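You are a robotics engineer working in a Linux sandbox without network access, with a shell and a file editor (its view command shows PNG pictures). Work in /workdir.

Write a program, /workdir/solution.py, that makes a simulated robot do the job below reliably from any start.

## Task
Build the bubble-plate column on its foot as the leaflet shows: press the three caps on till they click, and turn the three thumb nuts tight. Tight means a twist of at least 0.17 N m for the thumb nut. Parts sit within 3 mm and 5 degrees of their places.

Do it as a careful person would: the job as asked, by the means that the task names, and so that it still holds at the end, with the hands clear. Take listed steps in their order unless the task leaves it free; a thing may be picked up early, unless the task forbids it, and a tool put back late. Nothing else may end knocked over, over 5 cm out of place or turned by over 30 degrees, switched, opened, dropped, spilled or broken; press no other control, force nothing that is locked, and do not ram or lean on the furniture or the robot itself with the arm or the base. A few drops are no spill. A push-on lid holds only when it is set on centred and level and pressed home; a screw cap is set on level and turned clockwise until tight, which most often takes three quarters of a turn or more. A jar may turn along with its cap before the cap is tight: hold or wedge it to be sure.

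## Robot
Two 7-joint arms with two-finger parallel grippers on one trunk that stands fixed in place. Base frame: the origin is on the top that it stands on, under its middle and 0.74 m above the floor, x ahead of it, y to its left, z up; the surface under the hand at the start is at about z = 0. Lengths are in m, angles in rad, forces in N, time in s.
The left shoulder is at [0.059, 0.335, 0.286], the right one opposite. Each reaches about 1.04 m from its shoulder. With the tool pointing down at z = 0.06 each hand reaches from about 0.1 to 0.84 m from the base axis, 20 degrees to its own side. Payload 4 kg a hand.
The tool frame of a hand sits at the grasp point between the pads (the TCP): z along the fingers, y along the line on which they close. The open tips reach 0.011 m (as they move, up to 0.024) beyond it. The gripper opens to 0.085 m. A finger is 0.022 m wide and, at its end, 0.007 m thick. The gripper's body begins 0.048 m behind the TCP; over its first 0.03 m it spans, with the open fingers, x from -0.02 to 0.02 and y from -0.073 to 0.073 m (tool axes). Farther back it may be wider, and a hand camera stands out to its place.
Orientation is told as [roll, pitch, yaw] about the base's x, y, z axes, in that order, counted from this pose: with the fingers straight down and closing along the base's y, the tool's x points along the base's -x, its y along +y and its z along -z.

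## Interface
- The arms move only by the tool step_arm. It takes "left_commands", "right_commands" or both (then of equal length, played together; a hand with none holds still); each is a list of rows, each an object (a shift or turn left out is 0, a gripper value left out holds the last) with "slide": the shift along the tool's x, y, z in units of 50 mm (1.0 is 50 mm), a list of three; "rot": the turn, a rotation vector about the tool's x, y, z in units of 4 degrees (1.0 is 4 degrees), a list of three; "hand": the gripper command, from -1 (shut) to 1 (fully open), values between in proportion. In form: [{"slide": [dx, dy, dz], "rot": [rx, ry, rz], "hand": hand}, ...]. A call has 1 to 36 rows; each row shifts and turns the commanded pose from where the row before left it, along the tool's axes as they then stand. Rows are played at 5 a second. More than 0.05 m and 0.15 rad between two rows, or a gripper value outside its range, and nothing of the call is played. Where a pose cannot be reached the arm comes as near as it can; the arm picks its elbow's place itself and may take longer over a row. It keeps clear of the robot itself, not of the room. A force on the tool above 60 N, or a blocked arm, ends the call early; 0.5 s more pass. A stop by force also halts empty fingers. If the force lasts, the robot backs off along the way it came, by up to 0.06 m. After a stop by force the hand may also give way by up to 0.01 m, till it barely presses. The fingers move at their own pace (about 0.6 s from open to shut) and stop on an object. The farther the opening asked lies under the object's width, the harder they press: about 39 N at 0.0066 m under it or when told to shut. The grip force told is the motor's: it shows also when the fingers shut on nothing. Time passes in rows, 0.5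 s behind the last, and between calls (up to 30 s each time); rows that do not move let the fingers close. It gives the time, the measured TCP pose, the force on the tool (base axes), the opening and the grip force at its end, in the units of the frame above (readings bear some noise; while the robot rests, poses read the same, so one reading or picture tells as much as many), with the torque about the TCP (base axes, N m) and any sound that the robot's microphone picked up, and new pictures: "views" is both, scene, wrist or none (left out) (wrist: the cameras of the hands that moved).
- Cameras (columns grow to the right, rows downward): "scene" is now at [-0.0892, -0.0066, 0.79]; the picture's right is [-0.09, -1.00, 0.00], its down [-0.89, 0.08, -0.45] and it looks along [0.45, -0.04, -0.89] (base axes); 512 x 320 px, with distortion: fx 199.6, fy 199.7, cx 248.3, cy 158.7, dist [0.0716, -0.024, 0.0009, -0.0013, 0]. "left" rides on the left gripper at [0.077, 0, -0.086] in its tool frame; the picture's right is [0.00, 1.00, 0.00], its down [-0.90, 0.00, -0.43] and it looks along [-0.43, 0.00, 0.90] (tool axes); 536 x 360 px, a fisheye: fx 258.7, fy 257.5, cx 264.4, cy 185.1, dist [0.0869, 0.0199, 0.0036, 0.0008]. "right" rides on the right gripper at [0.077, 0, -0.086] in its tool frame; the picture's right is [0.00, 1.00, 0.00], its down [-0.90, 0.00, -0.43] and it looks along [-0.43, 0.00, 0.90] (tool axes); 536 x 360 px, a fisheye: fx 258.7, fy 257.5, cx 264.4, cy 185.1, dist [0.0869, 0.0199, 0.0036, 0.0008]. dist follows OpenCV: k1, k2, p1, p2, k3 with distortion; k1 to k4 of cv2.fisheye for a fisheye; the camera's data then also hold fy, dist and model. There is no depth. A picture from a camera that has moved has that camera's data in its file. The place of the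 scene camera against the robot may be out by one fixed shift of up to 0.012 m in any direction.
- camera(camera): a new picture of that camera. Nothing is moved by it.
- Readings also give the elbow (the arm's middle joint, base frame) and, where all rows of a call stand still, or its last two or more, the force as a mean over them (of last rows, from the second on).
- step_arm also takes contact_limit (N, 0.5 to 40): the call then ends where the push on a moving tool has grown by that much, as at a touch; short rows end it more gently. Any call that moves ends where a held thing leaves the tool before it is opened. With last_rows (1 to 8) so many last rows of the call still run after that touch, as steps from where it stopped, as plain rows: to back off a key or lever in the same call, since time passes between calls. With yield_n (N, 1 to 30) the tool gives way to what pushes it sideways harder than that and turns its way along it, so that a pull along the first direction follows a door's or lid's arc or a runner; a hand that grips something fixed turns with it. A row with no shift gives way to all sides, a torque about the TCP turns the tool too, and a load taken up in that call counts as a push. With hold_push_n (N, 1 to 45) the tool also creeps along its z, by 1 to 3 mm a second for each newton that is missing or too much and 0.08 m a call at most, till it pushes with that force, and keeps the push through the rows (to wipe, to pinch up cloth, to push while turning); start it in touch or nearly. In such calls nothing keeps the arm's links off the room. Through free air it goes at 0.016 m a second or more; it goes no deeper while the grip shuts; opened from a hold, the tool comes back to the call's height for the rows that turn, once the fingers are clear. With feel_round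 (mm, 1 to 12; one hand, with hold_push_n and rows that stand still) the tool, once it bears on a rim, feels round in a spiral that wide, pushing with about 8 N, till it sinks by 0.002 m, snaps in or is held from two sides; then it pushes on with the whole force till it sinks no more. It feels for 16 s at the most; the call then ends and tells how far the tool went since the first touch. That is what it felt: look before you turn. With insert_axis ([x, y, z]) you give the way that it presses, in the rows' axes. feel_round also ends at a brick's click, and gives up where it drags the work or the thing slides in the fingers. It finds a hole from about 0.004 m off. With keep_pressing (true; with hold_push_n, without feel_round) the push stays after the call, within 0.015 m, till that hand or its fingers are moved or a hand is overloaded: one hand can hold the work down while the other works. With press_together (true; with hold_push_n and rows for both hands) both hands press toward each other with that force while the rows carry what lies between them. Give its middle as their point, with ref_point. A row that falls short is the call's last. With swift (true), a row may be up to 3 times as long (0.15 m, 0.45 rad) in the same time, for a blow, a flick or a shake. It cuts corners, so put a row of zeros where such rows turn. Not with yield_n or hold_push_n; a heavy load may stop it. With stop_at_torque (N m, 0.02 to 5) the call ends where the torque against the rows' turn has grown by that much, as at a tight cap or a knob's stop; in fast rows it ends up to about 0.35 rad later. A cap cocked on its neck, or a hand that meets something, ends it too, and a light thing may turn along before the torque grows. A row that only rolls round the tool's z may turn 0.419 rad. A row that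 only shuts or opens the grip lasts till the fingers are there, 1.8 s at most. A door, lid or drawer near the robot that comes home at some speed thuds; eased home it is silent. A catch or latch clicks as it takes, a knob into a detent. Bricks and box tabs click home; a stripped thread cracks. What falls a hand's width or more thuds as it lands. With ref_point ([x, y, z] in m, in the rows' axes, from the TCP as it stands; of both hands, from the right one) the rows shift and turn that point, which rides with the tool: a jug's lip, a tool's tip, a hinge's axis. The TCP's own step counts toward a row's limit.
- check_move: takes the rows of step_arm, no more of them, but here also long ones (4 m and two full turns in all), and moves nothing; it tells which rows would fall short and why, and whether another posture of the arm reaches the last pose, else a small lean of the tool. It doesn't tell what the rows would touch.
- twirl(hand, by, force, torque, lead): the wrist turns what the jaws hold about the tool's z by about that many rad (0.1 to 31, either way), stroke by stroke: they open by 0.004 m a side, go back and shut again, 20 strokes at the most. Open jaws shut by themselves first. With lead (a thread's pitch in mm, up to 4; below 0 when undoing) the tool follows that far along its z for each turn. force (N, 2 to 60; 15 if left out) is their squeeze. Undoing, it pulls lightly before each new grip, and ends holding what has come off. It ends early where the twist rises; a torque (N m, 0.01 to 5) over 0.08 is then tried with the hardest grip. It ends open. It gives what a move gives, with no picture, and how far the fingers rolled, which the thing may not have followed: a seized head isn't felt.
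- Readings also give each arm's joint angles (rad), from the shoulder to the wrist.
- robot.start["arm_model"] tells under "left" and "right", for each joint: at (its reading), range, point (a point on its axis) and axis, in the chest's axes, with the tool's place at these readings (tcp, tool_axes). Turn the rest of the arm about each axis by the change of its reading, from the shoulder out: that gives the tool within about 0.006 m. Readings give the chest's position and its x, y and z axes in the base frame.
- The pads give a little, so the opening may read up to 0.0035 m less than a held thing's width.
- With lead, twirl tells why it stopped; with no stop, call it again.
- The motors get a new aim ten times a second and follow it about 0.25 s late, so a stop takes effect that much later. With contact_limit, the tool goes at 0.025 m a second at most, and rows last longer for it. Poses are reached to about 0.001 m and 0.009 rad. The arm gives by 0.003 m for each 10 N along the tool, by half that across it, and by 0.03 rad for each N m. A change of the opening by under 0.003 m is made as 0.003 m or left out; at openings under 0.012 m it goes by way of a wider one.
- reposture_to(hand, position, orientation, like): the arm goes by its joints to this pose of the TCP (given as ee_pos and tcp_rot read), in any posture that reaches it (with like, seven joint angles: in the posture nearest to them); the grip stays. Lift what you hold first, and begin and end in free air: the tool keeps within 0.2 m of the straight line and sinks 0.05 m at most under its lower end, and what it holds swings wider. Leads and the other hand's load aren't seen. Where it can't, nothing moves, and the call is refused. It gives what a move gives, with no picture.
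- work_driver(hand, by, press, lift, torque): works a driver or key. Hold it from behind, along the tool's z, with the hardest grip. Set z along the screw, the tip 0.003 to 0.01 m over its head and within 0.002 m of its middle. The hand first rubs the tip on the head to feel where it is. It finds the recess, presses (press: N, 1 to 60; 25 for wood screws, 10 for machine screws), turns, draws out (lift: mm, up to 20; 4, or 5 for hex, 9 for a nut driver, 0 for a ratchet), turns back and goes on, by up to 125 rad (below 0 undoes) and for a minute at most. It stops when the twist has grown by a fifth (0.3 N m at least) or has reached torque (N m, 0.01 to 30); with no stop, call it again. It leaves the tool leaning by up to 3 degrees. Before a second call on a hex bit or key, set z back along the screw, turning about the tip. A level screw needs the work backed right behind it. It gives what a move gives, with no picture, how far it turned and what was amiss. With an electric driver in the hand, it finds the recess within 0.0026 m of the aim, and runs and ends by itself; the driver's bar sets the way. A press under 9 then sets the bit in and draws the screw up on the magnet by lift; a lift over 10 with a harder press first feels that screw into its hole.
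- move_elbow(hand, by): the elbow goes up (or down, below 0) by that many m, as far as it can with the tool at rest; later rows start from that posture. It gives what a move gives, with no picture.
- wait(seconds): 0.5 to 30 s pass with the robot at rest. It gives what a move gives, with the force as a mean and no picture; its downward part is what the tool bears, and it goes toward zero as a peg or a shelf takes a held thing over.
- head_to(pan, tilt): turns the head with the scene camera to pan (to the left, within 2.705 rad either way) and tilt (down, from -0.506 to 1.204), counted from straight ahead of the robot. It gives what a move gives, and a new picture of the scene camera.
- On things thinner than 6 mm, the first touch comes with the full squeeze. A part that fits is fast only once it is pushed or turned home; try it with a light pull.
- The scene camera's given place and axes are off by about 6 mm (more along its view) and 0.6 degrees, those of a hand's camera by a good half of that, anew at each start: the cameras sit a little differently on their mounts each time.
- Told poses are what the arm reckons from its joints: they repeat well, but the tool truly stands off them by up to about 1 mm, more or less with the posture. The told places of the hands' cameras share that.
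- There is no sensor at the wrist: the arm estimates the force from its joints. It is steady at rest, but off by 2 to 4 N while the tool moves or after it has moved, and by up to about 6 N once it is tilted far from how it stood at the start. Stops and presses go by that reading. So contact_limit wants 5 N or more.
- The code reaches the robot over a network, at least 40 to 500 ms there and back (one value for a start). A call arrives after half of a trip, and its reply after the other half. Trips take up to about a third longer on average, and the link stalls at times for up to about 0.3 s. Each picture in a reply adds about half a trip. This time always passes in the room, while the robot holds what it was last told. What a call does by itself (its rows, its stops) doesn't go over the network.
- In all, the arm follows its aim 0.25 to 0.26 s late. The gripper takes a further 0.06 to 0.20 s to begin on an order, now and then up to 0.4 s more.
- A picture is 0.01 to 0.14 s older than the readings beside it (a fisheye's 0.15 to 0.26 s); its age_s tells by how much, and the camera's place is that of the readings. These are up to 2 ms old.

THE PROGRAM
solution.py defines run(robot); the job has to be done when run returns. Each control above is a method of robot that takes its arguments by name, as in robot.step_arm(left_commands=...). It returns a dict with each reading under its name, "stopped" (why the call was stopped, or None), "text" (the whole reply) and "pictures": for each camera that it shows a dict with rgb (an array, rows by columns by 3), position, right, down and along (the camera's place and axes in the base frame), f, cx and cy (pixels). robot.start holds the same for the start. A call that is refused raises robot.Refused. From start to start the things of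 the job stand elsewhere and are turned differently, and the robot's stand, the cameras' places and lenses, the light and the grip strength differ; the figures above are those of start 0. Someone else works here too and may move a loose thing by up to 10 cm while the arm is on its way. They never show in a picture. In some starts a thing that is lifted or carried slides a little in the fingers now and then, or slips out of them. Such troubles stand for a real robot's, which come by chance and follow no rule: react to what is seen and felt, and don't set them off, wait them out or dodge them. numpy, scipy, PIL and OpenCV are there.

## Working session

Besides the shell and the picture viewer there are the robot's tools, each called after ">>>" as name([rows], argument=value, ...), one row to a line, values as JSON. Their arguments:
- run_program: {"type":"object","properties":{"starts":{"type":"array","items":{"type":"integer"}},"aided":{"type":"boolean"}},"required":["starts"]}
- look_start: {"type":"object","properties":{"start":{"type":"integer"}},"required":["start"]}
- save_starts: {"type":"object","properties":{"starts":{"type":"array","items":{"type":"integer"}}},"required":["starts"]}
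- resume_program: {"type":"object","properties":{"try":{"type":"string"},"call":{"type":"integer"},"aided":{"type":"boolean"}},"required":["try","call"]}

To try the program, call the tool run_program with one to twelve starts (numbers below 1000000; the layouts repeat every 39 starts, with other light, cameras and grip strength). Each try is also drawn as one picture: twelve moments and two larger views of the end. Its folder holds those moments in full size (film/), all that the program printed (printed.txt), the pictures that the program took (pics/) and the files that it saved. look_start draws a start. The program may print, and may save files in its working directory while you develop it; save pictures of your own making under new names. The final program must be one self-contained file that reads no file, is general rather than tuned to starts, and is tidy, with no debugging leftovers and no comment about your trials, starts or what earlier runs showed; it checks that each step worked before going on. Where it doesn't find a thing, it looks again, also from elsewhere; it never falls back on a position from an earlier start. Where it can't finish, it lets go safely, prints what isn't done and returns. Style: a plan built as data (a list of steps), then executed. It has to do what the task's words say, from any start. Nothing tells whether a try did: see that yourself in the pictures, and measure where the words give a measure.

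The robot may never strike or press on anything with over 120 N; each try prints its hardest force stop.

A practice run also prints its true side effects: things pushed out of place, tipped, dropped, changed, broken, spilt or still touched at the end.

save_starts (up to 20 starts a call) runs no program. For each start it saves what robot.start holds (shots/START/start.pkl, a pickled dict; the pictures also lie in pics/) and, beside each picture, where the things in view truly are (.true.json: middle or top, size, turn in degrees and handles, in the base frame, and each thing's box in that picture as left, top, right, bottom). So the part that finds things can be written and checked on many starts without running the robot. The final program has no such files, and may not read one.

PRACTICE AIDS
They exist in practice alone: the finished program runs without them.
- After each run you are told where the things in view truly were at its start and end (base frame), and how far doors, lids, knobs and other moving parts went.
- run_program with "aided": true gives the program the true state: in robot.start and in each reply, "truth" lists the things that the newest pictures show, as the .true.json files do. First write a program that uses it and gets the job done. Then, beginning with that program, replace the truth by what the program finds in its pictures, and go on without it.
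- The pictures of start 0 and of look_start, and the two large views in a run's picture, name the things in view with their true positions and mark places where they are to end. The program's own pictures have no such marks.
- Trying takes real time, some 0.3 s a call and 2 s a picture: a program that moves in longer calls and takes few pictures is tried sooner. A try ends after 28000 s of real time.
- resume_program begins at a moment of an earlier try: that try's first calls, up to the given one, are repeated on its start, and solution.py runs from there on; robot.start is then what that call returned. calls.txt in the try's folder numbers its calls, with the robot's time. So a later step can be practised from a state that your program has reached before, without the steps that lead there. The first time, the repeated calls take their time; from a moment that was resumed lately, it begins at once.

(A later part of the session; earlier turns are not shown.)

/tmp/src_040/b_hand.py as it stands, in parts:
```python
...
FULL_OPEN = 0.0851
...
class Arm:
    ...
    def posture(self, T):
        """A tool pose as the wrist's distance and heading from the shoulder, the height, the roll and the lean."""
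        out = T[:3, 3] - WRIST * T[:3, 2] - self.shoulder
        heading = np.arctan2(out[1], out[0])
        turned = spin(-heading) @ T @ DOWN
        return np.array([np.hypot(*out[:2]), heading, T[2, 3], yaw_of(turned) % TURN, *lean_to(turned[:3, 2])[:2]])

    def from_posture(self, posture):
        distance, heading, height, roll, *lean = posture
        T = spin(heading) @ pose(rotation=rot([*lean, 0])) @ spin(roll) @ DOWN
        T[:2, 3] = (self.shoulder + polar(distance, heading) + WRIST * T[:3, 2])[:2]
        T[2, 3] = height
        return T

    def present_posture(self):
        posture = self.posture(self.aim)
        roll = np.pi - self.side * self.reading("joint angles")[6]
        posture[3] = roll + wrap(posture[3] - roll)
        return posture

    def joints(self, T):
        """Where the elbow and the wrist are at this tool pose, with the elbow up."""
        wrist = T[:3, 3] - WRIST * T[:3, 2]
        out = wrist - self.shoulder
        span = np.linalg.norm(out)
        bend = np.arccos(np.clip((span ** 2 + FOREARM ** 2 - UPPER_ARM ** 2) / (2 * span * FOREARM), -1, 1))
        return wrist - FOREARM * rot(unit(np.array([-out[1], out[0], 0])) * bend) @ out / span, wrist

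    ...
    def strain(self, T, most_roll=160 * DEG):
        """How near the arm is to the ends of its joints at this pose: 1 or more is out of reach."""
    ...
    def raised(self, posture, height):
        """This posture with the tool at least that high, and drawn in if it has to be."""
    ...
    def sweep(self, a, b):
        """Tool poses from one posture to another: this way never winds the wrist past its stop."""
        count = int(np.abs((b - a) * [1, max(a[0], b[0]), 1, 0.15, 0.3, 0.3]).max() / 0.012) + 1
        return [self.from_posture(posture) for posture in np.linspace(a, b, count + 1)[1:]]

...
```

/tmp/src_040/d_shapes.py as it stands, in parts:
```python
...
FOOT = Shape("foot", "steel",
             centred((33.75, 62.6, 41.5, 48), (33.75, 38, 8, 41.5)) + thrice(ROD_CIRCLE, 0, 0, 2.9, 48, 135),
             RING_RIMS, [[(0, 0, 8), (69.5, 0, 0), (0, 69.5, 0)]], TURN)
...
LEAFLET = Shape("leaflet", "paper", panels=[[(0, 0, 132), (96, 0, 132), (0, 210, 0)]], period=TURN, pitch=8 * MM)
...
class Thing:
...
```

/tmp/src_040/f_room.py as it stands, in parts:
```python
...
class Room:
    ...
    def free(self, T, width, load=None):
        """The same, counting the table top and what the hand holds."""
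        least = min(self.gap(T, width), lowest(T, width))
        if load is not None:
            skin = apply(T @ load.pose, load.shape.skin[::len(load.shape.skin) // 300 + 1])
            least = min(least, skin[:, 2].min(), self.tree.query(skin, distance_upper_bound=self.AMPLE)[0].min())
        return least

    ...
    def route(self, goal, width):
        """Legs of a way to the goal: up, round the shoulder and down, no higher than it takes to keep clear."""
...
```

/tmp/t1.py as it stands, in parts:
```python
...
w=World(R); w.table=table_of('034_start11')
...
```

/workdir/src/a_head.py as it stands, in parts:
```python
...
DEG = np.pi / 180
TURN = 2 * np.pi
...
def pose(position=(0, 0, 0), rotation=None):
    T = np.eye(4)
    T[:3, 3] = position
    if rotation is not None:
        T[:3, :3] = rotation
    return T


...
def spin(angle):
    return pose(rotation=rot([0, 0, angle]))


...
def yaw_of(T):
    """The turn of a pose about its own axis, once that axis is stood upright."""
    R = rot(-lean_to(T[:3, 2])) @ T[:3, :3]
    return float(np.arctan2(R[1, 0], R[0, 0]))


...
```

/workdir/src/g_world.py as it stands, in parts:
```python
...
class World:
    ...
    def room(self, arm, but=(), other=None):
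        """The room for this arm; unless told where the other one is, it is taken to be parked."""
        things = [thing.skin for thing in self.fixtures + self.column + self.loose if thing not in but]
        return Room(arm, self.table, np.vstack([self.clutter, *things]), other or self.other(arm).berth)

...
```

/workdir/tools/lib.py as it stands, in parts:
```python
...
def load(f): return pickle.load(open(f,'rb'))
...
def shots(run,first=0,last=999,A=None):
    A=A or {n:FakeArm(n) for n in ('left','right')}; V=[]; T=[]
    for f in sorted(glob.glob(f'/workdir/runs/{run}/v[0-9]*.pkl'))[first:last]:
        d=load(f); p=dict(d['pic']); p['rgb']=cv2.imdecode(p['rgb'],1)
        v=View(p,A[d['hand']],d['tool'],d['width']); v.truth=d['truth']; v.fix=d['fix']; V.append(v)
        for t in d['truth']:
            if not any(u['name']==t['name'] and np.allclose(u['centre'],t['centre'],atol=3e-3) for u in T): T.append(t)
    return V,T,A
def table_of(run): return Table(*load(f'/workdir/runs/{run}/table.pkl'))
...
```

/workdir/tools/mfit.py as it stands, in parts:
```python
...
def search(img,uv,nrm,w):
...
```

```bash
cd /workdir && cat /tmp/t1.py | head -30; grep -n "step_arm l=" runs/045_start74/log.txt | tail -3 | cut -c1-170; grep -n "found" runs/045_start74/log.txt | cut -c1-100;  python3 - <<'E'
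import re
L=open('runs/045_start70/log.txt').read().split('\n')
prev=None;n=0
for i,l in enumerate(L[:1200]):
    m=re.search(r'(step_arm r=|hand=right).* q \[([^\]]*)\]',l)
    if m:
        q=[float(x) for x in m.group(2).split()]
        if abs(q[2])>1.2 and n<7:
            if n==0: print(prev[:170])
            print(i,l[:170]); n+=1
        prev=l
E
```

```text
import sys; sys.path.insert(0,'/workdir/tools')
from lib import *
S.note=lambda *a: None
st=load('/workdir/shots/11/start.pkl')
class R: start=st
w=World(R); w.table=table_of('034_start11')
for a in w.arms:
    T=a.from_posture([0.29,a.side*70*DEG,0.38,np.pi,0,0]); e,wr=a.joints(T)
    hand=T[:3,3]-np.linspace(0.02,WRIST,7)[:,None]*T[:3,2]; L=a.links(e,wr)
    a.berth=np.vstack([hand,L]),np.r_[0.06,.1,.1,.1,.06,.06,.06,[0.075]*len(L)]
w.column=[Thing(FOOT,pose([0.34,0.1,0]))]
w.fixtures.append(Thing(LEAFLET,pose([0.66,0.169,0])))
if __name__=='__main__':
  spot=np.array([0.38,-0.08,0])
  for shape in (NUT,CAP,PIPE):
    print(shape.name,len(grips(shape,True)))
    for tilt in TILTS[shape]+[np.pi]:
      out=[];t0=time.time()
      for yaw in np.arange(0,360,45) if tilt<3 else [0]:
        th=resting(shape,spot,0,tilt,yaw*DEG)
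        g=plan_grasp(w,th,[(a,pose(spot)) for a in w.arms],True)
        out.append(f"{yaw}:{g.arm.name[0]}{g.cost:.1f}/{tilt_of(g.grip@DOWN)/DEG:.0f}" if g.arm else f"{yaw}:-")
      print('  ',round(tilt/DEG),*out,f"{time.time()-t0:.0f}s")
      if tilt>3:
        t0=time.time(); g=plan_aside(w,th,spot+[0,-0.1,0]); print('     aside',g.cost,g.arm and (tell(g.goal),tell(g.grip@DOWN)),time.time()-t0)
73:      [181] step_arm l=1 p [202.  180.2 177.2] yaw -0.1 tilt 15.1 F [-0.4, -0.5, -0.2] w 0.0853 q [ 0.5  0.2 -0.4  2.2  0.1  1.   2.1]  
102:      [195] step_arm l=36 p [277.6 477.6 316.6] yaw 173.3 tilt 4.8 F [0.5, 0.1, -0.3] w 0.0853 q [-0.2 -0.   0.3  1.9  0.   1.4  0.7]  
103:      [199] step_arm l=16 p [157.1 603.1 379.7] yaw -109.8 tilt 0.3 F [-0.5, -0.9, -0.5] w 0.0853 q [-0.6 -0.1  0.6  1.7  0.   1.5 -0.1]  
77:  found plate [297.1 290.8  18.2] yaw 11.4 tilt 0.4 0.76
79:  found flange [220.8 -15.2   0.2] yaw 68.2 tilt 0.5 0.71
81:  found gasket [  48.3 -179.2    0.6] yaw -0.0 tilt 0.0 0.87
83:  found glass [389.  -99.9  -0.4] yaw 0.0 tilt 0.3 0.63
93:  found nut [336.6 143.6  -0.1] yaw 0.0 tilt 0.0 0.84
94:  found cap [186.  294.9   0.1] yaw -0.0 tilt 0.0 0.79
95:  found nut [ 267.3 -145.3   -0. ] yaw 0.0 tilt 0.0 0.77
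96:  found cap [143.8 488.4   0.4] yaw -0.0 tilt 0.0 0.76
97:  found cap [291.3 431.8   0. ] yaw -0.0 tilt 0.0 0.76
98:  found nut [66.7 55.6  0.2] yaw -0.0 tilt 0.1 0.67
99:  found pipe [142.1 391.5   0.1] yaw 0.0 tilt 0.3 0.6
      [1938] move_elbow hand=right by=0.25 p [ 159.2 -602.7  378.9] yaw 110.0 tilt 0.2 F [-0.9, -1.0, 1.9] w 0.036 q [ 0.1 -0.2  1.1  1.7  0.2  1.5 -0.3]  
824       [1981] step_arm r=25 p [ 341.4 -432.7  108.9] yaw -89.9 tilt 0.3 F [-0.8, -1.4, 2.2] w 0.0853 q [ 1.9 -0.6  1.9  2.3  0.9  0.8  1. ]  
825       [1983] move_elbow hand=right by=0.25 p [ 341.7 -433.1  109.5] yaw -90.1 tilt 0.3 F [-0.9, -0.5, 1.8] w 0.0853 q [ 2.3 -0.4  2.6  2.3  0.3  0.6  1.7]  
827       [1991] step_arm r=24 p [ 331.  -421.3  109.2] yaw 165.0 tilt 0.1 F [-1.1, -1.4, 2.8] w 0.0853 q [ 2.3 -0.3  2.6  2.3  0.3  0.6 -0.2]  
829       [1999] step_arm r=27 p [ 359.5 -418.   109.3] yaw 45.0 tilt 0.2 F [-1.1, 1.1, 2.1] w 0.0853 q [ 2.4 -0.4  2.6  2.2  0.3  0.6 -2.3]  
834       [2007] step_arm r=19 p [ 344.2 -420.8  109.5] yaw 128.2 tilt 0.0 F [0.6, -1.0, 1.9] w 0.0396 q [ 2.  -0.5  2.2  2.3  0.6  0.7 -1.2]  
835       [2008] move_elbow hand=right by=0.25 p [ 344.1 -420.7  109.5] yaw 128.1 tilt 0.1 F [-0.5, -0.8, 2.6] w 0.0396 q [ 2.2 -0.4  2.5  2.3  0.4  0.6 -1. ]  
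839       [2015] step_arm r=20 contact_limit=8 p [ 343.8 -420.2   47.4] yaw 128.1 tilt 0.0 F [-1.1, -0.5, 1.8] w 0.0392 q [ 2.4 -0.5  2.7  2.3  0.6  0.4 -1.2]  
```

```bash
cd /workdir && python3 - <<'E'
import re,glob,numpy as np
tot=0
for d in sorted(glob.glob('runs/03[4-9]*')+glob.glob('runs/04[015]*')):
    Q=[]
    for l in open(d+'/log.txt'):
        m=re.search(r'(?:step_arm (r|l)=|hand=(r|l)).* q \[([^\]]*)\]',l)
        if m: Q.append([float(x) for x in m.group(3).split()])
    Q=np.array(Q); tot+=1
    if len(Q) and (np.abs(Q[:,2]).max()>1.15 or Q[:,1].min()<-0.35): print(d[5:],'max|q3|',np.abs(Q[:,2]).max(),(np.abs(Q[:,2])>1.5).sum(),'min q2',Q[:,1].min(),'max|q1|',np.abs(Q[:,0]).max(),end=' | ')
print(tot)
import pickle
st=pickle.load(open('shots/11/start.pkl','rb'))
for s in ('left','right'): print([(j['range']) for j in st['arm_model'][s]['joints']] if 'joints' in st['arm_model'][s] else st['arm_model'][s].keys())
E
cat > /tmp/r74.py <<'E'
import sys; sys.path.insert(0,'/tmp')
from t1 import *
w.table=table_of('045_start74'); w.column=[Thing(FOOT,pose([0.19,0.15,0]))]; w.fixtures[1]=Thing(LEAFLET,pose([0.501,0.2046,0])@spin(-1.5*DEG))
a=w.arms[1]; room=w.room(a)
V,T,A=shots('045_start74',37,38); a.aim=V[0].tool; a.readings['right_joint angles']=[1.3,.8,-.1,1.3,0,.8,.5]
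p=a.present_posture(); print(p, room.free(a.aim,FULL_OPEN), a.strain(a.aim))
for h in (0.12,0.14,0.18,0.22,0.27,0.32):
    T=a.from_posture(a.raised(p,h)); print(h, round(room.free(T,FULL_OPEN),4), round(a.strain(T,TURN),2), np.round(T[:3,3],3))
E
python3 /tmp/r74.py
```

```text
034_start16 max|q3| 1.3 0 min q2 -0.3 max|q1| 1.9 | 034_start22 max|q3| 1.6 1 min q2 -0.2 max|q1| 2.1 | 034_start4 max|q3| 1.3 0 min q2 -0.2 max|q1| 1.8 | 034_start9 max|q3| 1.7 4 min q2 -0.3 max|q1| 2.4 | 036_start1 max|q3| 1.2 0 min q2 -0.2 max|q1| 1.9 | 036_start25 max|q3| 1.3 0 min q2 -0.2 max|q1| 1.9 | 037_start2 max|q3| 1.2 0 min q2 -0.3 max|q1| 2.1 | 038_start11 max|q3| 1.5 0 min q2 -0.2 max|q1| 1.8 | 038_start4 max|q3| 1.7 5 min q2 -0.2 max|q1| 2.0 | 038_start5 max|q3| 1.6 2 min q2 -0.2 max|q1| 2.1 | 038_start9 max|q3| 1.8 7 min q2 -0.3 max|q1| 2.9 | 039_start41 max|q3| 1.4 0 min q2 -0.2 max|q1| 1.7 | 039_start42 max|q3| 1.6 1 min q2 -0.3 max|q1| 1.9 | 039_start46 max|q3| 1.5 0 min q2 -0.3 max|q1| 1.9 | 039_start47 max|q3| 1.5 0 min q2 -0.2 max|q1| 1.8 | 039_start49 max|q3| 1.5 0 min q2 -0.3 max|q1| 1.8 | 039_start51 max|q3| 1.3 0 min q2 -0.2 max|q1| 1.9 | 039_start52 max|q3| 1.6 1 min q2 -0.3 max|q1| 1.8 | 040_start45 max|q3| 1.9 10 min q2 -0.3 max|q1| 2.9 | 040_start53 max|q3| 1.4 0 min q2 -0.3 max|q1| 1.9 | 040_start54 max|q3| 1.3 0 min q2 -0.2 max|q1| 2.1 | 040_start56 max|q3| 1.6 1 min q2 -0.3 max|q1| 1.8 | 040_start57 max|q3| 1.4 0 min q2 -0.5 max|q1| 1.8 | 040_start59 max|q3| 1.8 7 min q2 -0.2 max|q1| 2.9 | 040_start60 max|q3| 1.3 0 min q2 -0.4 max|q1| 1.9 | 041_start54 max|q3| 1.6 2 min q2 -0.5 max|q1| 2.1 | 041_start62 max|q3| 1.6 1 min q2 -0.2 max|q1| 2.0 | 041_start63 max|q3| 1.3 0 min q2 -0.3 max|q1| 2.0 | 041_start65 max|q3| 1.4 0 min q2 -0.5 max|q1| 1.8 | 041_start66 max|q3|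 1.3 0 min q2 -0.2 max|q1| 1.8 | 041_start67 max|q3| 1.5 0 min q2 -0.2 max|q1| 1.7 | 041_start68 max|q3| 1.8 7 min q2 -0.3 max|q1| 2.9 | 045_start47 max|q3| 1.5 0 min q2 -0.2 max|q1| 1.9 | 045_start58 max|q3| 1.5 0 min q2 -0.4 max|q1| 1.8 | 045_start69 max|q3| 1.5 0 min q2 -0.3 max|q1| 1.9 | 045_start70 max|q3| 2.8 74 min q2 -0.9 max|q1| 3.1 | 045_start71 max|q3| 1.2 0 min q2 -0.2 max|q1| 1.9 | 045_start72 max|q3| 1.8 1 min q2 -0.2 max|q1| 1.8 | 045_start73 max|q3| 1.7 1 min q2 -0.4 max|q1| 2.0 | 47
dict_keys(['at', 'range', 'point', 'axis', 'slides', 'tcp', 'tool_axes'])
dict_keys(['at', 'range', 'point', 'axis', 'slides', 'tcp', 'tool_axes'])
[ 0.5817  1.3095  0.1038  3.6681  0.0126 -0.264 ] 0.03 0.5557729065456869
0.12 0.03 0.56 [0.227 0.311 0.12 ]
0.14 0.03 0.56 [0.227 0.311 0.14 ]
0.18 0.03 0.56 [0.227 0.311 0.18 ]
0.22 0.03 0.61 [0.227 0.311 0.22 ]
0.27 0.0212 0.69 [0.227 0.311 0.27 ]
0.32 0.0226 0.79 [0.227 0.311 0.32 ]
```

```bash
cd /workdir && cat >> /tmp/r74.py <<'E'
print(w.table.frame[:3,3], yaw_of(w.table.frame)/DEG)
goal=a.from_posture([0.29,-70*DEG,0.38,np.pi,0,0]); b=a.posture(goal)
print('route',room.route(goal,FULL_OPEN) is not None, room.free(goal,FULL_OPEN))
for detour,height in itertools.product(range(4),(0.22,0.38)):
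    up, over = a.raised(p, height), a.raised(b, height)
    clear = np.r_[0.4, (p[1] + b[1]) / 4, max(up[2], over[2])]
    between = [[], [np.r_[over[:3], up[3:]]], [np.r_[up[:3], over[3:]]],[np.r_[clear, up[3:]], np.r_[clear, over[3:]]]][detour]
    st_=[p,up,*between,over,b]
    path=sum([a.sweep(x,y) for x,y in zip(st_,st_[1:]) if not np.allclose(x,y)],[])
    F=[room.free(T,FULL_OPEN) for T in path]; k=int(np.argmin(F)); T=path[k]
    links=a.links(*a.joints(T)); D=cdist(links,room.points[room.tall])-room.radii[room.tall]; i,j=np.unravel_index(D.argmin(),D.shape)
    print(detour,height,round(min(F),3),round(max(a.strain(T,TURN) for T in path),2),np.round(a.posture(T),2),'link',i,np.round(links[i],2),np.round(room.points[room.tall][j],2),round(D.min()-0.06,3))
E
python3 /tmp/r74.py | tail -10; python3 -c "
import pickle;st=pickle.load(open('/workdir/shots/11/start.pkl','rb'));print(st['arm_model']['right']['range'],st['arm_model']['left']['range'])"
```

```text
[0.61 0.15 0.  ] 0.0
route False 0.03
0 0.22 -0.044 0.83 [ 0.45  0.2   0.29  3.44  0.01 -0.15] link 0 [ 0.12 -0.32  0.43] [-0.   -0.02  0.43] 0.262
0 0.38 -0.044 0.93 [ 0.45  0.2   0.38  3.44  0.01 -0.15] link 0 [ 0.11 -0.32  0.43] [-0.   -0.02  0.43] 0.261
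1 0.22 -0.059 0.83 [ 0.45  0.14  0.29  3.67  0.01 -0.26] link 0 [ 0.11 -0.32  0.43] [-0.   -0.02  0.43] 0.265
1 0.38 -0.059 0.93 [ 0.45  0.14  0.38  3.67  0.01 -0.26] link 0 [ 0.11 -0.32  0.44] [-0.   -0.02  0.43] 0.264
2 0.22 -0.019 0.83 [0.46 0.22 0.29 3.14 0.   0.  ] link 0 [ 0.12 -0.32  0.43] [-0.   -0.02  0.43] 0.261
2 0.38 -0.019 0.96 [0.46 0.22 0.38 3.14 0.   0.  ] link 0 [ 0.11 -0.32  0.43] [-0.   -0.02  0.43] 0.26
3 0.22 -0.029 0.83 [ 0.42  0.19  0.36  3.67  0.01 -0.26] link 0 [ 0.1  -0.32  0.44] [-0.   -0.02  0.43] 0.26
3 0.38 -0.029 0.93 [ 0.42  0.19  0.38  3.67  0.01 -0.26] link 0 [ 0.1  -0.32  0.44] [-0.   -0.02  0.44] 0.26
[[-3.05433, 3.05433], [-2.19911, 2.19911], [-3.05433, 3.05433], [0.03491, 2.53073], [-3.05433, 3.05433], [-2.04204, 2.04204], [-3.05433, 3.05433]] [[-3.05433, 3.05433], [-2.19911, 2.19911], [-3.05433, 3.05433], [0.03491, 2.53073], [-3.05433, 3.05433], [-2.04204, 2.04204], [-3.05433, 3.05433]]
```

```bash
cd /workdir && python3 - <<'E'
import re,glob,numpy as np,collections
C=collections.Counter(); ex={}
for d in sorted(glob.glob('runs/03[89]*')+glob.glob('runs/04[015]*')):
    last={}
    for l in open(d+'/log.txt'):
        m=re.search(r'(?:step_arm (r|l)=|hand=(r|l)).* p \[([^\]]*)\].* q \[([^\]]*)\]',l)
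        if m:
            h=m.group(1) or m.group(2); p=np.array([float(x) for x in m.group(3).split()]); q=[float(x) for x in m.group(4).split()]
            s=1 if h=='l' else -1; r=np.hypot(p[0]-60,p[1]-330*s); hd=np.degrees(np.arctan2(p[1]-330*s,p[0]-60))*s
            key=(int(round(r/40)*40),int(round(hd/30)*30),int(round(p[2]/100)*100))
            if abs(q[2])>1.35 and h in last and abs(last[h][1][2])<=1.35: C[(last[h][0],key)]+=1; ex[(last[h][0],key)]=(last[h][1][:3],q[:3])
            last[h]=(key,q)
for k,n in C.most_common(14): print(k,n,ex[k])
E
```

```text
((360, -60, 200), (360, -60, 200)) 12 ([0.8, 0.3, -0.1], [-0.0, 0.9, -1.5])
((320, -30, 200), (320, -30, 200)) 6 ([0.0, 0.3, -0.7], [-0.3, 0.9, -1.6])
((360, -30, 200), (360, -30, 200)) 5 ([0.6, 0.3, -0.2], [1.7, 0.9, 1.7])
((400, -60, 200), (400, -60, 200)) 5 ([1.7, 0.7, 1.3], [1.8, 0.7, 1.5])
((400, -60, 200), (360, -60, 200)) 4 ([0.8, 0.4, -0.0], [1.7, 0.8, 1.5])
((400, -30, 200), (400, -30, 200)) 4 ([-0.0, 0.8, -1.3], [-0.1, 0.9, -1.4])
((320, -60, 200), (320, -60, 200)) 2 ([0.8, 0.2, -0.0], [-0.1, 1.0, -1.8])
((440, -60, 200), (440, -60, 200)) 1 ([0.3, 0.8, -1.3], [0.3, 0.8, -1.4])
((360, 60, 300), (360, 60, 300)) 1 ([0.3, 0.2, 1.3], [0.3, 0.3, 1.5])
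((400, -30, 200), (360, -30, 200)) 1 ([0.6, 0.4, 0.2], [-0.4, 0.9, -1.5])
((360, -30, 200), (320, -30, 200)) 1 ([0.4, 0.3, -0.4], [-0.2, 0.9, -1.6])
((280, -30, 200), (280, -30, 200)) 1 ([-0.0, 0.2, -0.6], [-0.5, 1.0, -1.8])
((360, -60, 200), (400, -60, 200)) 1 ([0.8, 0.4, -0.1], [1.7, 0.7, 1.4])
((280, 60, 400), (280, 30, 100)) 1 ([0.1, -0.2, 1.1], [1.9, -0.6, 1.9])
```

```bash
cd /workdir && python3 - <<'E'
import cv2,glob,numpy as np
ims=[]
for d in ['045_start74','045_start70','045_start69','045_start72','041_start62','041_start63','041_start65','041_start66','045_start47']:
    f=sorted(glob.glob(f'runs/{d}/film/*'))
    im=cv2.imread(f[min(11,len(f)-1)]); ims.append(cv2.resize(im,(400,250)))
cv2.imwrite('v/a.png',np.vstack([np.hstack(ims[i:i+3]) for i in (0,3,6)]))
E
```

```text
(no output)
```

View /workdir/v/a.png

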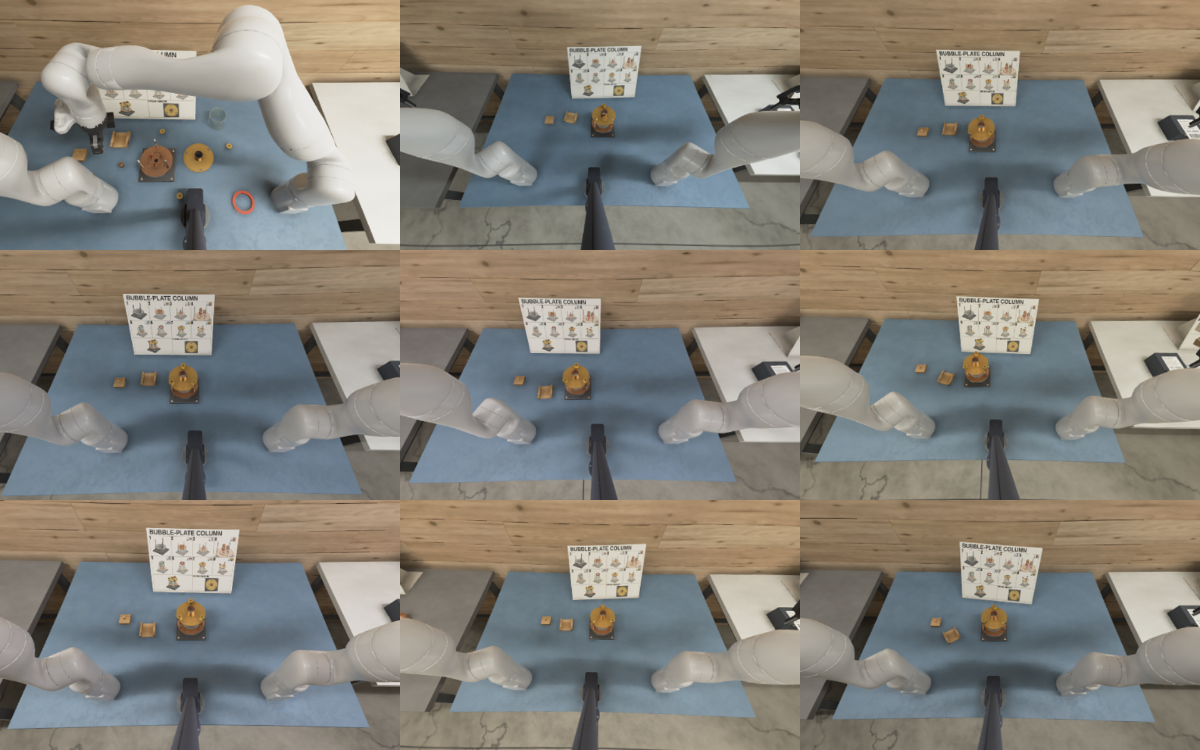

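```bash
cd /workdir && python3 - <<'E'
import re,glob,numpy as np
for d in sorted(glob.glob('runs/03[4-9]*')+glob.glob('runs/04[015]*')):
    L=open(d+'/log.txt').read().split('\n'); out=[]
    foot=None
    for i,l in enumerate(L):
        if l.startswith('calibrated'): foot=np.array([float(x) for x in re.search(r'\[([^\]]*)\]',l).group(1).split()])
        m=re.search(r'\[(\d+)\] step_arm .* p \[([^\]]*)\]',l)
        if m: t,p=int(m.group(1)),np.array([float(x) for x in m.group(2).split()])
        if l.startswith('    held'): t0,p0=t,p
        if l.startswith('  grasp') and 'None' not in l: name=l.split()[1]
        if m and 'left the tool' in l: out.append(f"{name} dt{t-t0} moved{np.hypot(*(p-p0)[:2]):.0f} z{p[2]:.0f} col{np.hypot(*(p-foot)[:2]):.0f}")
    if out: print(d[5:],' | '.join(out))
E
```

```text
034_start16 plate dt5 moved0 z91 col305
034_start4 nut dt10 moved0 z100 col243 | nut dt8 moved0 z115 col193
034_start9 gasket dt9 moved1 z114 col223 | gasket dt9 moved1 z114 col202
038_start11 nut dt5 moved1 z42 col351 | nut dt7 moved1 z75 col351
038_start4 flange dt6 moved0 z92 col373
038_start9 cap dt16 moved42 z179 col122 | cap dt14 moved26 z180 col155 | cap dt12 moved3 z59 col192 | cap dt14 moved157 z117 col166 | gasket dt14 moved19 z179 col206 | nut dt5 moved1 z97 col381
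039_start46 nut dt9 moved1 z181 col238 | nut dt14 moved195 z116 col186
039_start49 flange dt8 moved1 z215 col213
039_start51 plate dt12 moved4 z115 col141
040_start56 gasket dt7 moved1 z146 col355
040_start58 cap dt10 moved1 z190 col348
040_start60 glass dt7 moved1 z141 col216
045_start69 nut dt11 moved1 z74 col140 | nut dt11 moved0 z77 col147
045_start72 nut dt11 moved213 z157 col190
```

```bash
cd /workdir; wc -l src/*.py; cat src/a_head.py src/b_hand.py
```

```text
    94 src/a_head.py
   295 src/b_hand.py
   130 src/c_view.py
   226 src/d_shapes.py
   256 src/e_find.py
   127 src/f_room.py
   249 src/g_world.py
   345 src/h_grasp.py
   238 src/i_steps.py
    87 src/j_run.py
    33 src/z_debug.py
  2080 total
"""Builds the bubble-plate column on its foot: plate, pipe, three caps, glass, gasket, flange and three thumb nuts.

Lengths are in metres, angles in radians, poses are 4 x 4 matrices in the base frame.
"""
import itertools
from dataclasses import dataclass, replace
from functools import cached_property, lru_cache, partial

import cv2
import numpy as np
from scipy import ndimage
from scipy.spatial import cKDTree
from scipy.spatial.distance import cdist
from scipy.spatial.transform import Rotation

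MM = 0.001
DEG = np.pi / 180
TURN = 2 * np.pi
UP = np.array([0.0, 0.0, 1.0])


class Trouble(Exception):
    """A step did not work."""


# ---------------------------------------------------------------- geometry

def pose(position=(0, 0, 0), rotation=None):
    T = np.eye(4)
    T[:3, 3] = position
    if rotation is not None:
        T[:3, :3] = rotation
    return T


def rot(vector):
    return cv2.Rodrigues(np.asarray(vector, float))[0]


def rotvec(R):
    return Rotation.from_matrix(R[:3, :3]).as_rotvec()


def spin(angle):
    return pose(rotation=rot([0, 0, angle]))


def inverse(T):
    return pose(-T[:3, :3].T @ T[:3, 3], T[:3, :3].T)


def apply(T, points):
    return points @ T[:3, :3].T + T[:3, 3]


def shifted(T, shift):
    return pose(T[:3, 3] + shift, T[:3, :3])


def unit(vector):
    return vector / (np.linalg.norm(vector, axis=-1, keepdims=True) + 1e-12)


def polar(radius, angle, z=0.0):
    return np.array([radius * np.cos(angle), radius * np.sin(angle), z])


def wrap(angle, period=TURN):
    return (angle + period / 2) % period - period / 2


def lean_to(axis):
    """The rotation vector that takes the vertical to this axis by the shortest way."""
    hinge = np.cross(UP, axis)
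    if np.linalg.norm(hinge) < 1e-9:
        return np.array([0.0 if axis[2] > 0 else np.pi, 0.0, 0.0])
    return unit(hinge) * np.arctan2(np.linalg.norm(hinge), axis[2])


def tilt_of(T):
    return float(np.arccos(np.clip(T[2, 2], -1, 1)))


def yaw_of(T):
    """The turn of a pose about its own axis, once that axis is stood upright."""
    R = rot(-lean_to(T[:3, 2])) @ T[:3, :3]
    return float(np.arctan2(R[1, 0], R[0, 0]))


def apart(a, b):
    """The distance between two poses or points, seen from above."""
    a, b = (p[:2, 3] if np.ndim(p) == 2 else np.asarray(p)[:2] for p in (a, b))
    return float(np.linalg.norm(a - b))


# ---------------------------------------------------------------- the hand

DOWN = pose(rotation=np.diag([-1.0, 1.0, -1.0]))
CAMERA_MOUNT = pose([0.077, 0, -0.086], np.array([[0, 1, 0], [-0.9025, 0, -0.4307], [-0.4307, 0, 0.9025]]).T)
FULL_OPEN = 0.0851
WRIST = 0.3095
GIVE = 0.3 * MM
UPPER_ARM, FOREARM, LINK_RADIUS = 0.4208, 0.3143, 0.05
SHORTEST, LONGEST = 0.25, 0.718


def tip_reach(width):
    """How far the finger tips stand beyond the TCP at this opening."""
    return np.sqrt(0.0575 ** 2 - (width / 2 - 0.0057) ** 2) - 0.033


@lru_cache(maxsize=64)
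def hand_boxes(width):
    """The hand at this opening as boxes (lowest corner, highest corner) in tool axes."""
    w, t = width / 2 / MM, tip_reach(width) / MM
    knee = np.interp(w, [0, 10, 42.5], [60, 64, 70]), np.interp(w, [0, 10, 42.5], [-62, -68, -88])
    finger = [(11, w, w + 7, t - 38, t), (9, w, w + 13, t - 38, t - 6), (13.5, w - 1, w + 17, t - 50, t - 33)]
    for share in np.linspace(0, 1, 6):
        y, z = w + 26 + share * (knee[0] - 6 - w - 26), t - 45 + share * (knee[1] + 5 - t + 45)
        finger.append((13.5 + 4.5 * min(1, 2 * share), y - 10, y + 7, z - 7, z + 6))
        y, z = w + 6 + share * (7 - w), t - 43 + share * (-34 - t)
        finger.append((15 + 4.5 * min(1, 2 * share), y - 6, y + 6, z - 6, z + 6))
    boxes = [[(-x, y0, z0), (x, y1, z1)] for x, y0, y1, z0, z1 in finger]
    boxes += [[(-x, -y1, z0), (x, -y0, z1)] for x, y0, y1, z0, z1 in finger]
    boxes += [[(-15, -22, -65), (15, 22, -47)], [(-20, -knee[0], -100), (20, knee[0], -62)],
              [(-38, -38, -200), (38, 38, -98)], [(-57, -16, -118), (-30, 16, -79)],
              [(35, -46, -164), (81, 46, -139)], [(-46, -46, -360), (46, 46, -200)],
              [(35, -14, -125), (98, 14, -81)]]
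    return np.array(boxes) * MM


@lru_cache(maxsize=64)
def hand_corners(width):
    boxes = hand_boxes(width)
    return np.vstack([boxes[:, pick, [0, 1, 2]] for pick in itertools.product((0, 1), repeat=3)])


def lowest(T, width):
    return (hand_corners(width) @ T[2, :3]).min() + T[2, 3]


def slant_cost(T):
    """What it costs to work with the tool slanted like this rather than straight down."""
    return 1 + T[2, 2] if T[2, 2] < -np.cos(68 * DEG) else np.inf


def outward(T):
    """The way on which the fingers come to a part and leave it: as straight up as their pads allow."""
    return unit(UP - T[2, 1] * T[:3, 1])


def gaps(points, boxes):
    """The distance from each point to the nearest of the boxes."""
    beyond = np.maximum(boxes[:, 0] - points[:, None], points[:, None] - boxes[:, 1])
    return np.sqrt((np.maximum(beyond, 0) ** 2).sum(2).min(1))


def behind_boxes(eye, rays, boxes):
    """Which of the rays from the eye meet a box before they end."""
    rays = np.where(np.abs(rays) < 1e-9, 1e-9, rays)
    hit = np.zeros(len(rays), bool)
    for low, high in boxes:
        a, b = (low - eye) / rays, (high - eye) / rays
        enter, leave = np.minimum(a, b).max(1), np.maximum(a, b).min(1)
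        hit |= (enter < leave) & (enter > 0) & (enter < 1)
    return hit


def grown(boxes, margin):
    return boxes + np.array([[-margin], [margin]])


class Arm:
    """One arm, which keeps count of the pose that it was last told to take."""

    def __init__(self, robot, name, readings):
        self.robot, self.name, self.readings = robot, name, readings
        self.side = 1 if name == "left" else -1
        self.shoulder = np.array([0.06, 0.33 * self.side, 0.286])
        self.aim = self.pose
        self.camera_fix = np.zeros(9)
        self.heard = []
        self.parked, self.berth = False, None
        self.foot = None
        self.balked = []
        self.load = self.sighting = None

    def reading(self, key):
        return self.readings[f"{self.name}_{key}"]

    @property
    def pose(self):
        return pose(self.reading("ee_pos"), Rotation.from_euler("xyz", self.reading("tcp_rot")).as_matrix()) @ DOWN

    @property
    def width(self):
        return round(self.reading("grip_width"), 4)

    @property
    def borne(self):
        return self.reading("contact_force")[2]

    def call(self, control, **arguments):
        try:
            reply = getattr(self.robot, control)(**arguments)
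        except self.robot.Refused as refusal:
            raise Trouble(f"{control} was refused: {refusal}") from None
        self.readings.update(reply)
        self.readings["stopped"] = reply.get("stopped")
        if reply.get("heard"):
            self.heard.append(str(reply["heard"]))
        trace(self, control, arguments, reply)  #D
        return reply

    def posture(self, T):
        """A tool pose as the wrist's distance and heading from the shoulder, the height, the roll and the lean."""
        out = T[:3, 3] - WRIST * T[:3, 2] - self.shoulder
        heading = np.arctan2(out[1], out[0])
        turned = spin(-heading) @ T @ DOWN
        return np.array([np.hypot(*out[:2]), heading, T[2, 3], yaw_of(turned) % TURN, *lean_to(turned[:3, 2])[:2]])

    def from_posture(self, posture):
        distance, heading, height, roll, *lean = posture
        T = spin(heading) @ pose(rotation=rot([*lean, 0])) @ spin(roll) @ DOWN
        T[:2, 3] = (self.shoulder + polar(distance, heading) + WRIST * T[:3, 2])[:2]
        T[2, 3] = height
        return T

    def present_posture(self):
        posture = self.posture(self.aim)
        roll = np.pi - self.side * self.reading("joint angles")[6]
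        posture[3] = roll + wrap(posture[3] - roll)
        return posture

    def joints(self, T):
        """Where the elbow and the wrist are at this tool pose, with the elbow up."""
        wrist = T[:3, 3] - WRIST * T[:3, 2]
        out = wrist - self.shoulder
        span = np.linalg.norm(out)
        bend = np.arccos(np.clip((span ** 2 + FOREARM ** 2 - UPPER_ARM ** 2) / (2 * span * FOREARM), -1, 1))
        return wrist - FOREARM * rot(unit(np.array([-out[1], out[0], 0])) * bend) @ out / span, wrist

    def links(self, elbow, wrist):
        return np.vstack([np.linspace(self.shoulder, elbow, 9)[3:], np.linspace(elbow, wrist, 7)[1:]])

    def body(self):
        """Points along the hand and the arm as they are now, and the room to be left round each."""
        hand = self.pose[:3, 3] - np.linspace(0.02, WRIST, 7)[:, None] * self.pose[:3, 2]
        links = self.links(np.array(self.reading("elbow")), hand[-1])
        return np.vstack([hand, links]), np.r_[0.06, 0.1, 0.1, 0.1, 0.06, 0.06, 0.06, [LINK_RADIUS + 0.025] * len(links)]

    def shuns(self, T):
        """Whether the arm has failed to get to a pose much like this one before."""
        return any(apart(T, bad) < 0.03 and np.linalg.norm(rotvec(inverse(T) @ bad)) < 25 * DEG for bad in self.balked)

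    def strain(self, T, most_roll=160 * DEG):
        """How near the arm is to the ends of its joints at this pose: 1 or more is out of reach."""
        elbow, wrist = self.joints(T)
        out, forearm = wrist - self.shoulder, unit(wrist - elbow)
        hinge = unit(np.cross(forearm, T[:3, 2]))
        twist = np.arccos(np.clip(hinge @ unit(np.array([-out[1], out[0], 0])), -1, 1))
        flex = np.arccos(np.clip(forearm @ T[:3, 2], -1, 1))
        roll = np.arccos(np.clip(-hinge @ T[:3, 1], -1, 1))
        return max((np.linalg.norm(out) - 0.485) / (LONGEST - 0.485), (0.485 - np.hypot(*out[:2])) / (0.485 - SHORTEST),
                   twist / (95 * DEG), abs(flex - 62 * DEG) / (54 * DEG), roll / most_roll,
                   abs(np.arctan2(out[1], out[0])) / (135 * DEG))

    def raised(self, posture, height):
        """This posture with the tool at least that high, and drawn in if it has to be."""
        if height <= posture[2]:
            return posture
        posture = np.r_[posture[:2], height, posture[3:]]
        rise = height + WRIST * np.cos(np.hypot(*posture[4:])) - self.shoulder[2]
        posture[0] = np.clip(posture[0], SHORTEST + 0.01, np.sqrt((LONGEST - 0.015) ** 2 - rise ** 2))
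        return posture

    def sweep(self, a, b):
        """Tool poses from one posture to another: this way never winds the wrist past its stop."""
        count = int(np.abs((b - a) * [1, max(a[0], b[0]), 1, 0.15, 0.3, 0.3]).max() / 0.012) + 1
        return [self.from_posture(posture) for posture in np.linspace(a, b, count + 1)[1:]]

    def line(self, goal, count=40):
        turn, shift = rotvec(inverse(self.aim) @ goal), goal[:3, 3] - self.aim[:3, 3]
        return [pose(self.aim[:3, 3] + shift * share, self.aim[:3, :3] @ rot(turn * share))
                for share in np.linspace(0, 1, count + 1)[1:]]

    def rows(self, path, stride):
        """Rows that follow the path from the present aim, each at most one stride long."""
        rows, at = [], self.aim
        for T, following in zip(path, path[1:] + [None]):
            if following is not None:
                further = inverse(at) @ following
                if np.linalg.norm(further[:3, 3]) <= stride and np.linalg.norm(rotvec(further)) <= 0.14:
                    continue
            step = inverse(at) @ T
            shift, turn = step[:3, 3], rotvec(step)
            parts = int(max(np.linalg.norm(shift) / stride, np.linalg.norm(turn) / 0.14) * 0.999) + 1
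            rows += [{"slide": (rot(-turn * i / parts) @ shift / parts / 0.05).tolist(),
                      "rot": (turn / parts / (4 * DEG)).tolist()} for i in range(parts)]
            at = T
        return rows

    def play(self, rows, **options):
        """Plays the rows; tells why they were stopped, if they were."""
        for first in range(0, len(rows), 36):
            reply = self.call("step_arm", **{f"{self.name}_commands": rows[first:first + 36]}, **options)
            if reply["stopped"]:
                self.aim = self.pose
                return reply["stopped"]
        return None

    def follow(self, path, stride=0.04, width=None, **options):
        rows = self.rows(path, stride)
        if width is not None:
            rows[0]["hand"] = self.opening(width)
        self.aim = path[-1]
        return self.play(rows, **options)

    def go(self, goal, stride=0.02, width=None, **options):
        """Moves straight through free air and comes to rest at the goal."""
        stopped = self.follow(self.line(goal), stride, width, **options)
        if stopped:
            raise Trouble(f"the {self.name} arm was {stopped}")
        self.settle(goal)

    def settle(self, goal):
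        for last in (False, False, True):
            self.rest()
            miss = inverse(goal) @ self.pose
            far, turned = np.linalg.norm(miss[:3, 3]), np.linalg.norm(rotvec(miss))
            if far < (4 if last else 1.8) * MM and turned < (2 if last else 0.9) * DEG:
                return
            self.aim = self.pose
            if last or far > 0.04 or turned > 20 * DEG or self.follow(self.line(goal), 0.01):
                self.balked.append(goal)
                raise Trouble(f"the {self.name} arm does not get to its aim")

    def creep(self, goal, stride=2 * MM, force=8):
        """Moves gently to a goal close by, and takes out on the way what the arm has missed its last aim by."""
        self.aim = self.pose
        allowed = (2.5 if self.touch(goal, stride, force) else 5) * MM
        if np.linalg.norm((self.pose - goal)[:3, 3]) > allowed:
            if self.load is None:
                self.balked.append(goal)
            raise Trouble(f"something is in the way of the {self.name} hand")
        note(f"      crept {np.round((goal - self.pose)[:3, 3] / MM, 1)} {np.round(rotvec(inverse(self.pose) @ goal) / DEG, 2)}")  #D

    def touch(self, goal, stride=1 * MM, force=6):
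        """Moves straight toward the goal until something bears on the tool; tells whether anything did."""
        stopped = self.follow(self.line(goal), stride, contact_limit=force)
        self.rest()
        return stopped is not None

    def push(self, force, **options):
        """Presses straight down with this force."""
        self.play([{}] * 8, hold_push_n=force, insert_axis=(-self.pose[2, :3]).tolist(), **options)
        self.aim = self.pose

    def ease(self, idle):
        """Takes the push off the tool; idle is the upward force that it read when it was free."""
        self.rest()
        self.aim = self.pose
        self.follow([shifted(self.aim, GIVE * max(0.0, self.borne - idle - 2) * UP)], 3 * MM)
        self.rest()
        self.aim = self.pose

    def raise_elbow(self):
        elbow, wrist = self.joints(self.pose)
        if np.linalg.norm(self.reading("elbow") - elbow) > 0.07:
            try:
                self.call("move_elbow", hand=self.name, by=0.25)
            except Trouble:
                pass

    def rest(self):
        self.call("wait", seconds=0.5)

    @staticmethod
    def opening(width):
        return float(np.clip(2 * width / FULL_OPEN - 1, -1, 1))

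    def grip(self, width):
        self.play([{"hand": self.opening(width)}])

    def picture(self):
        picture = self.robot.camera(camera=self.name)["pictures"][self.name]
        trace_view(self, picture)  #D
        return View(picture, self, self.pose, self.width)
```

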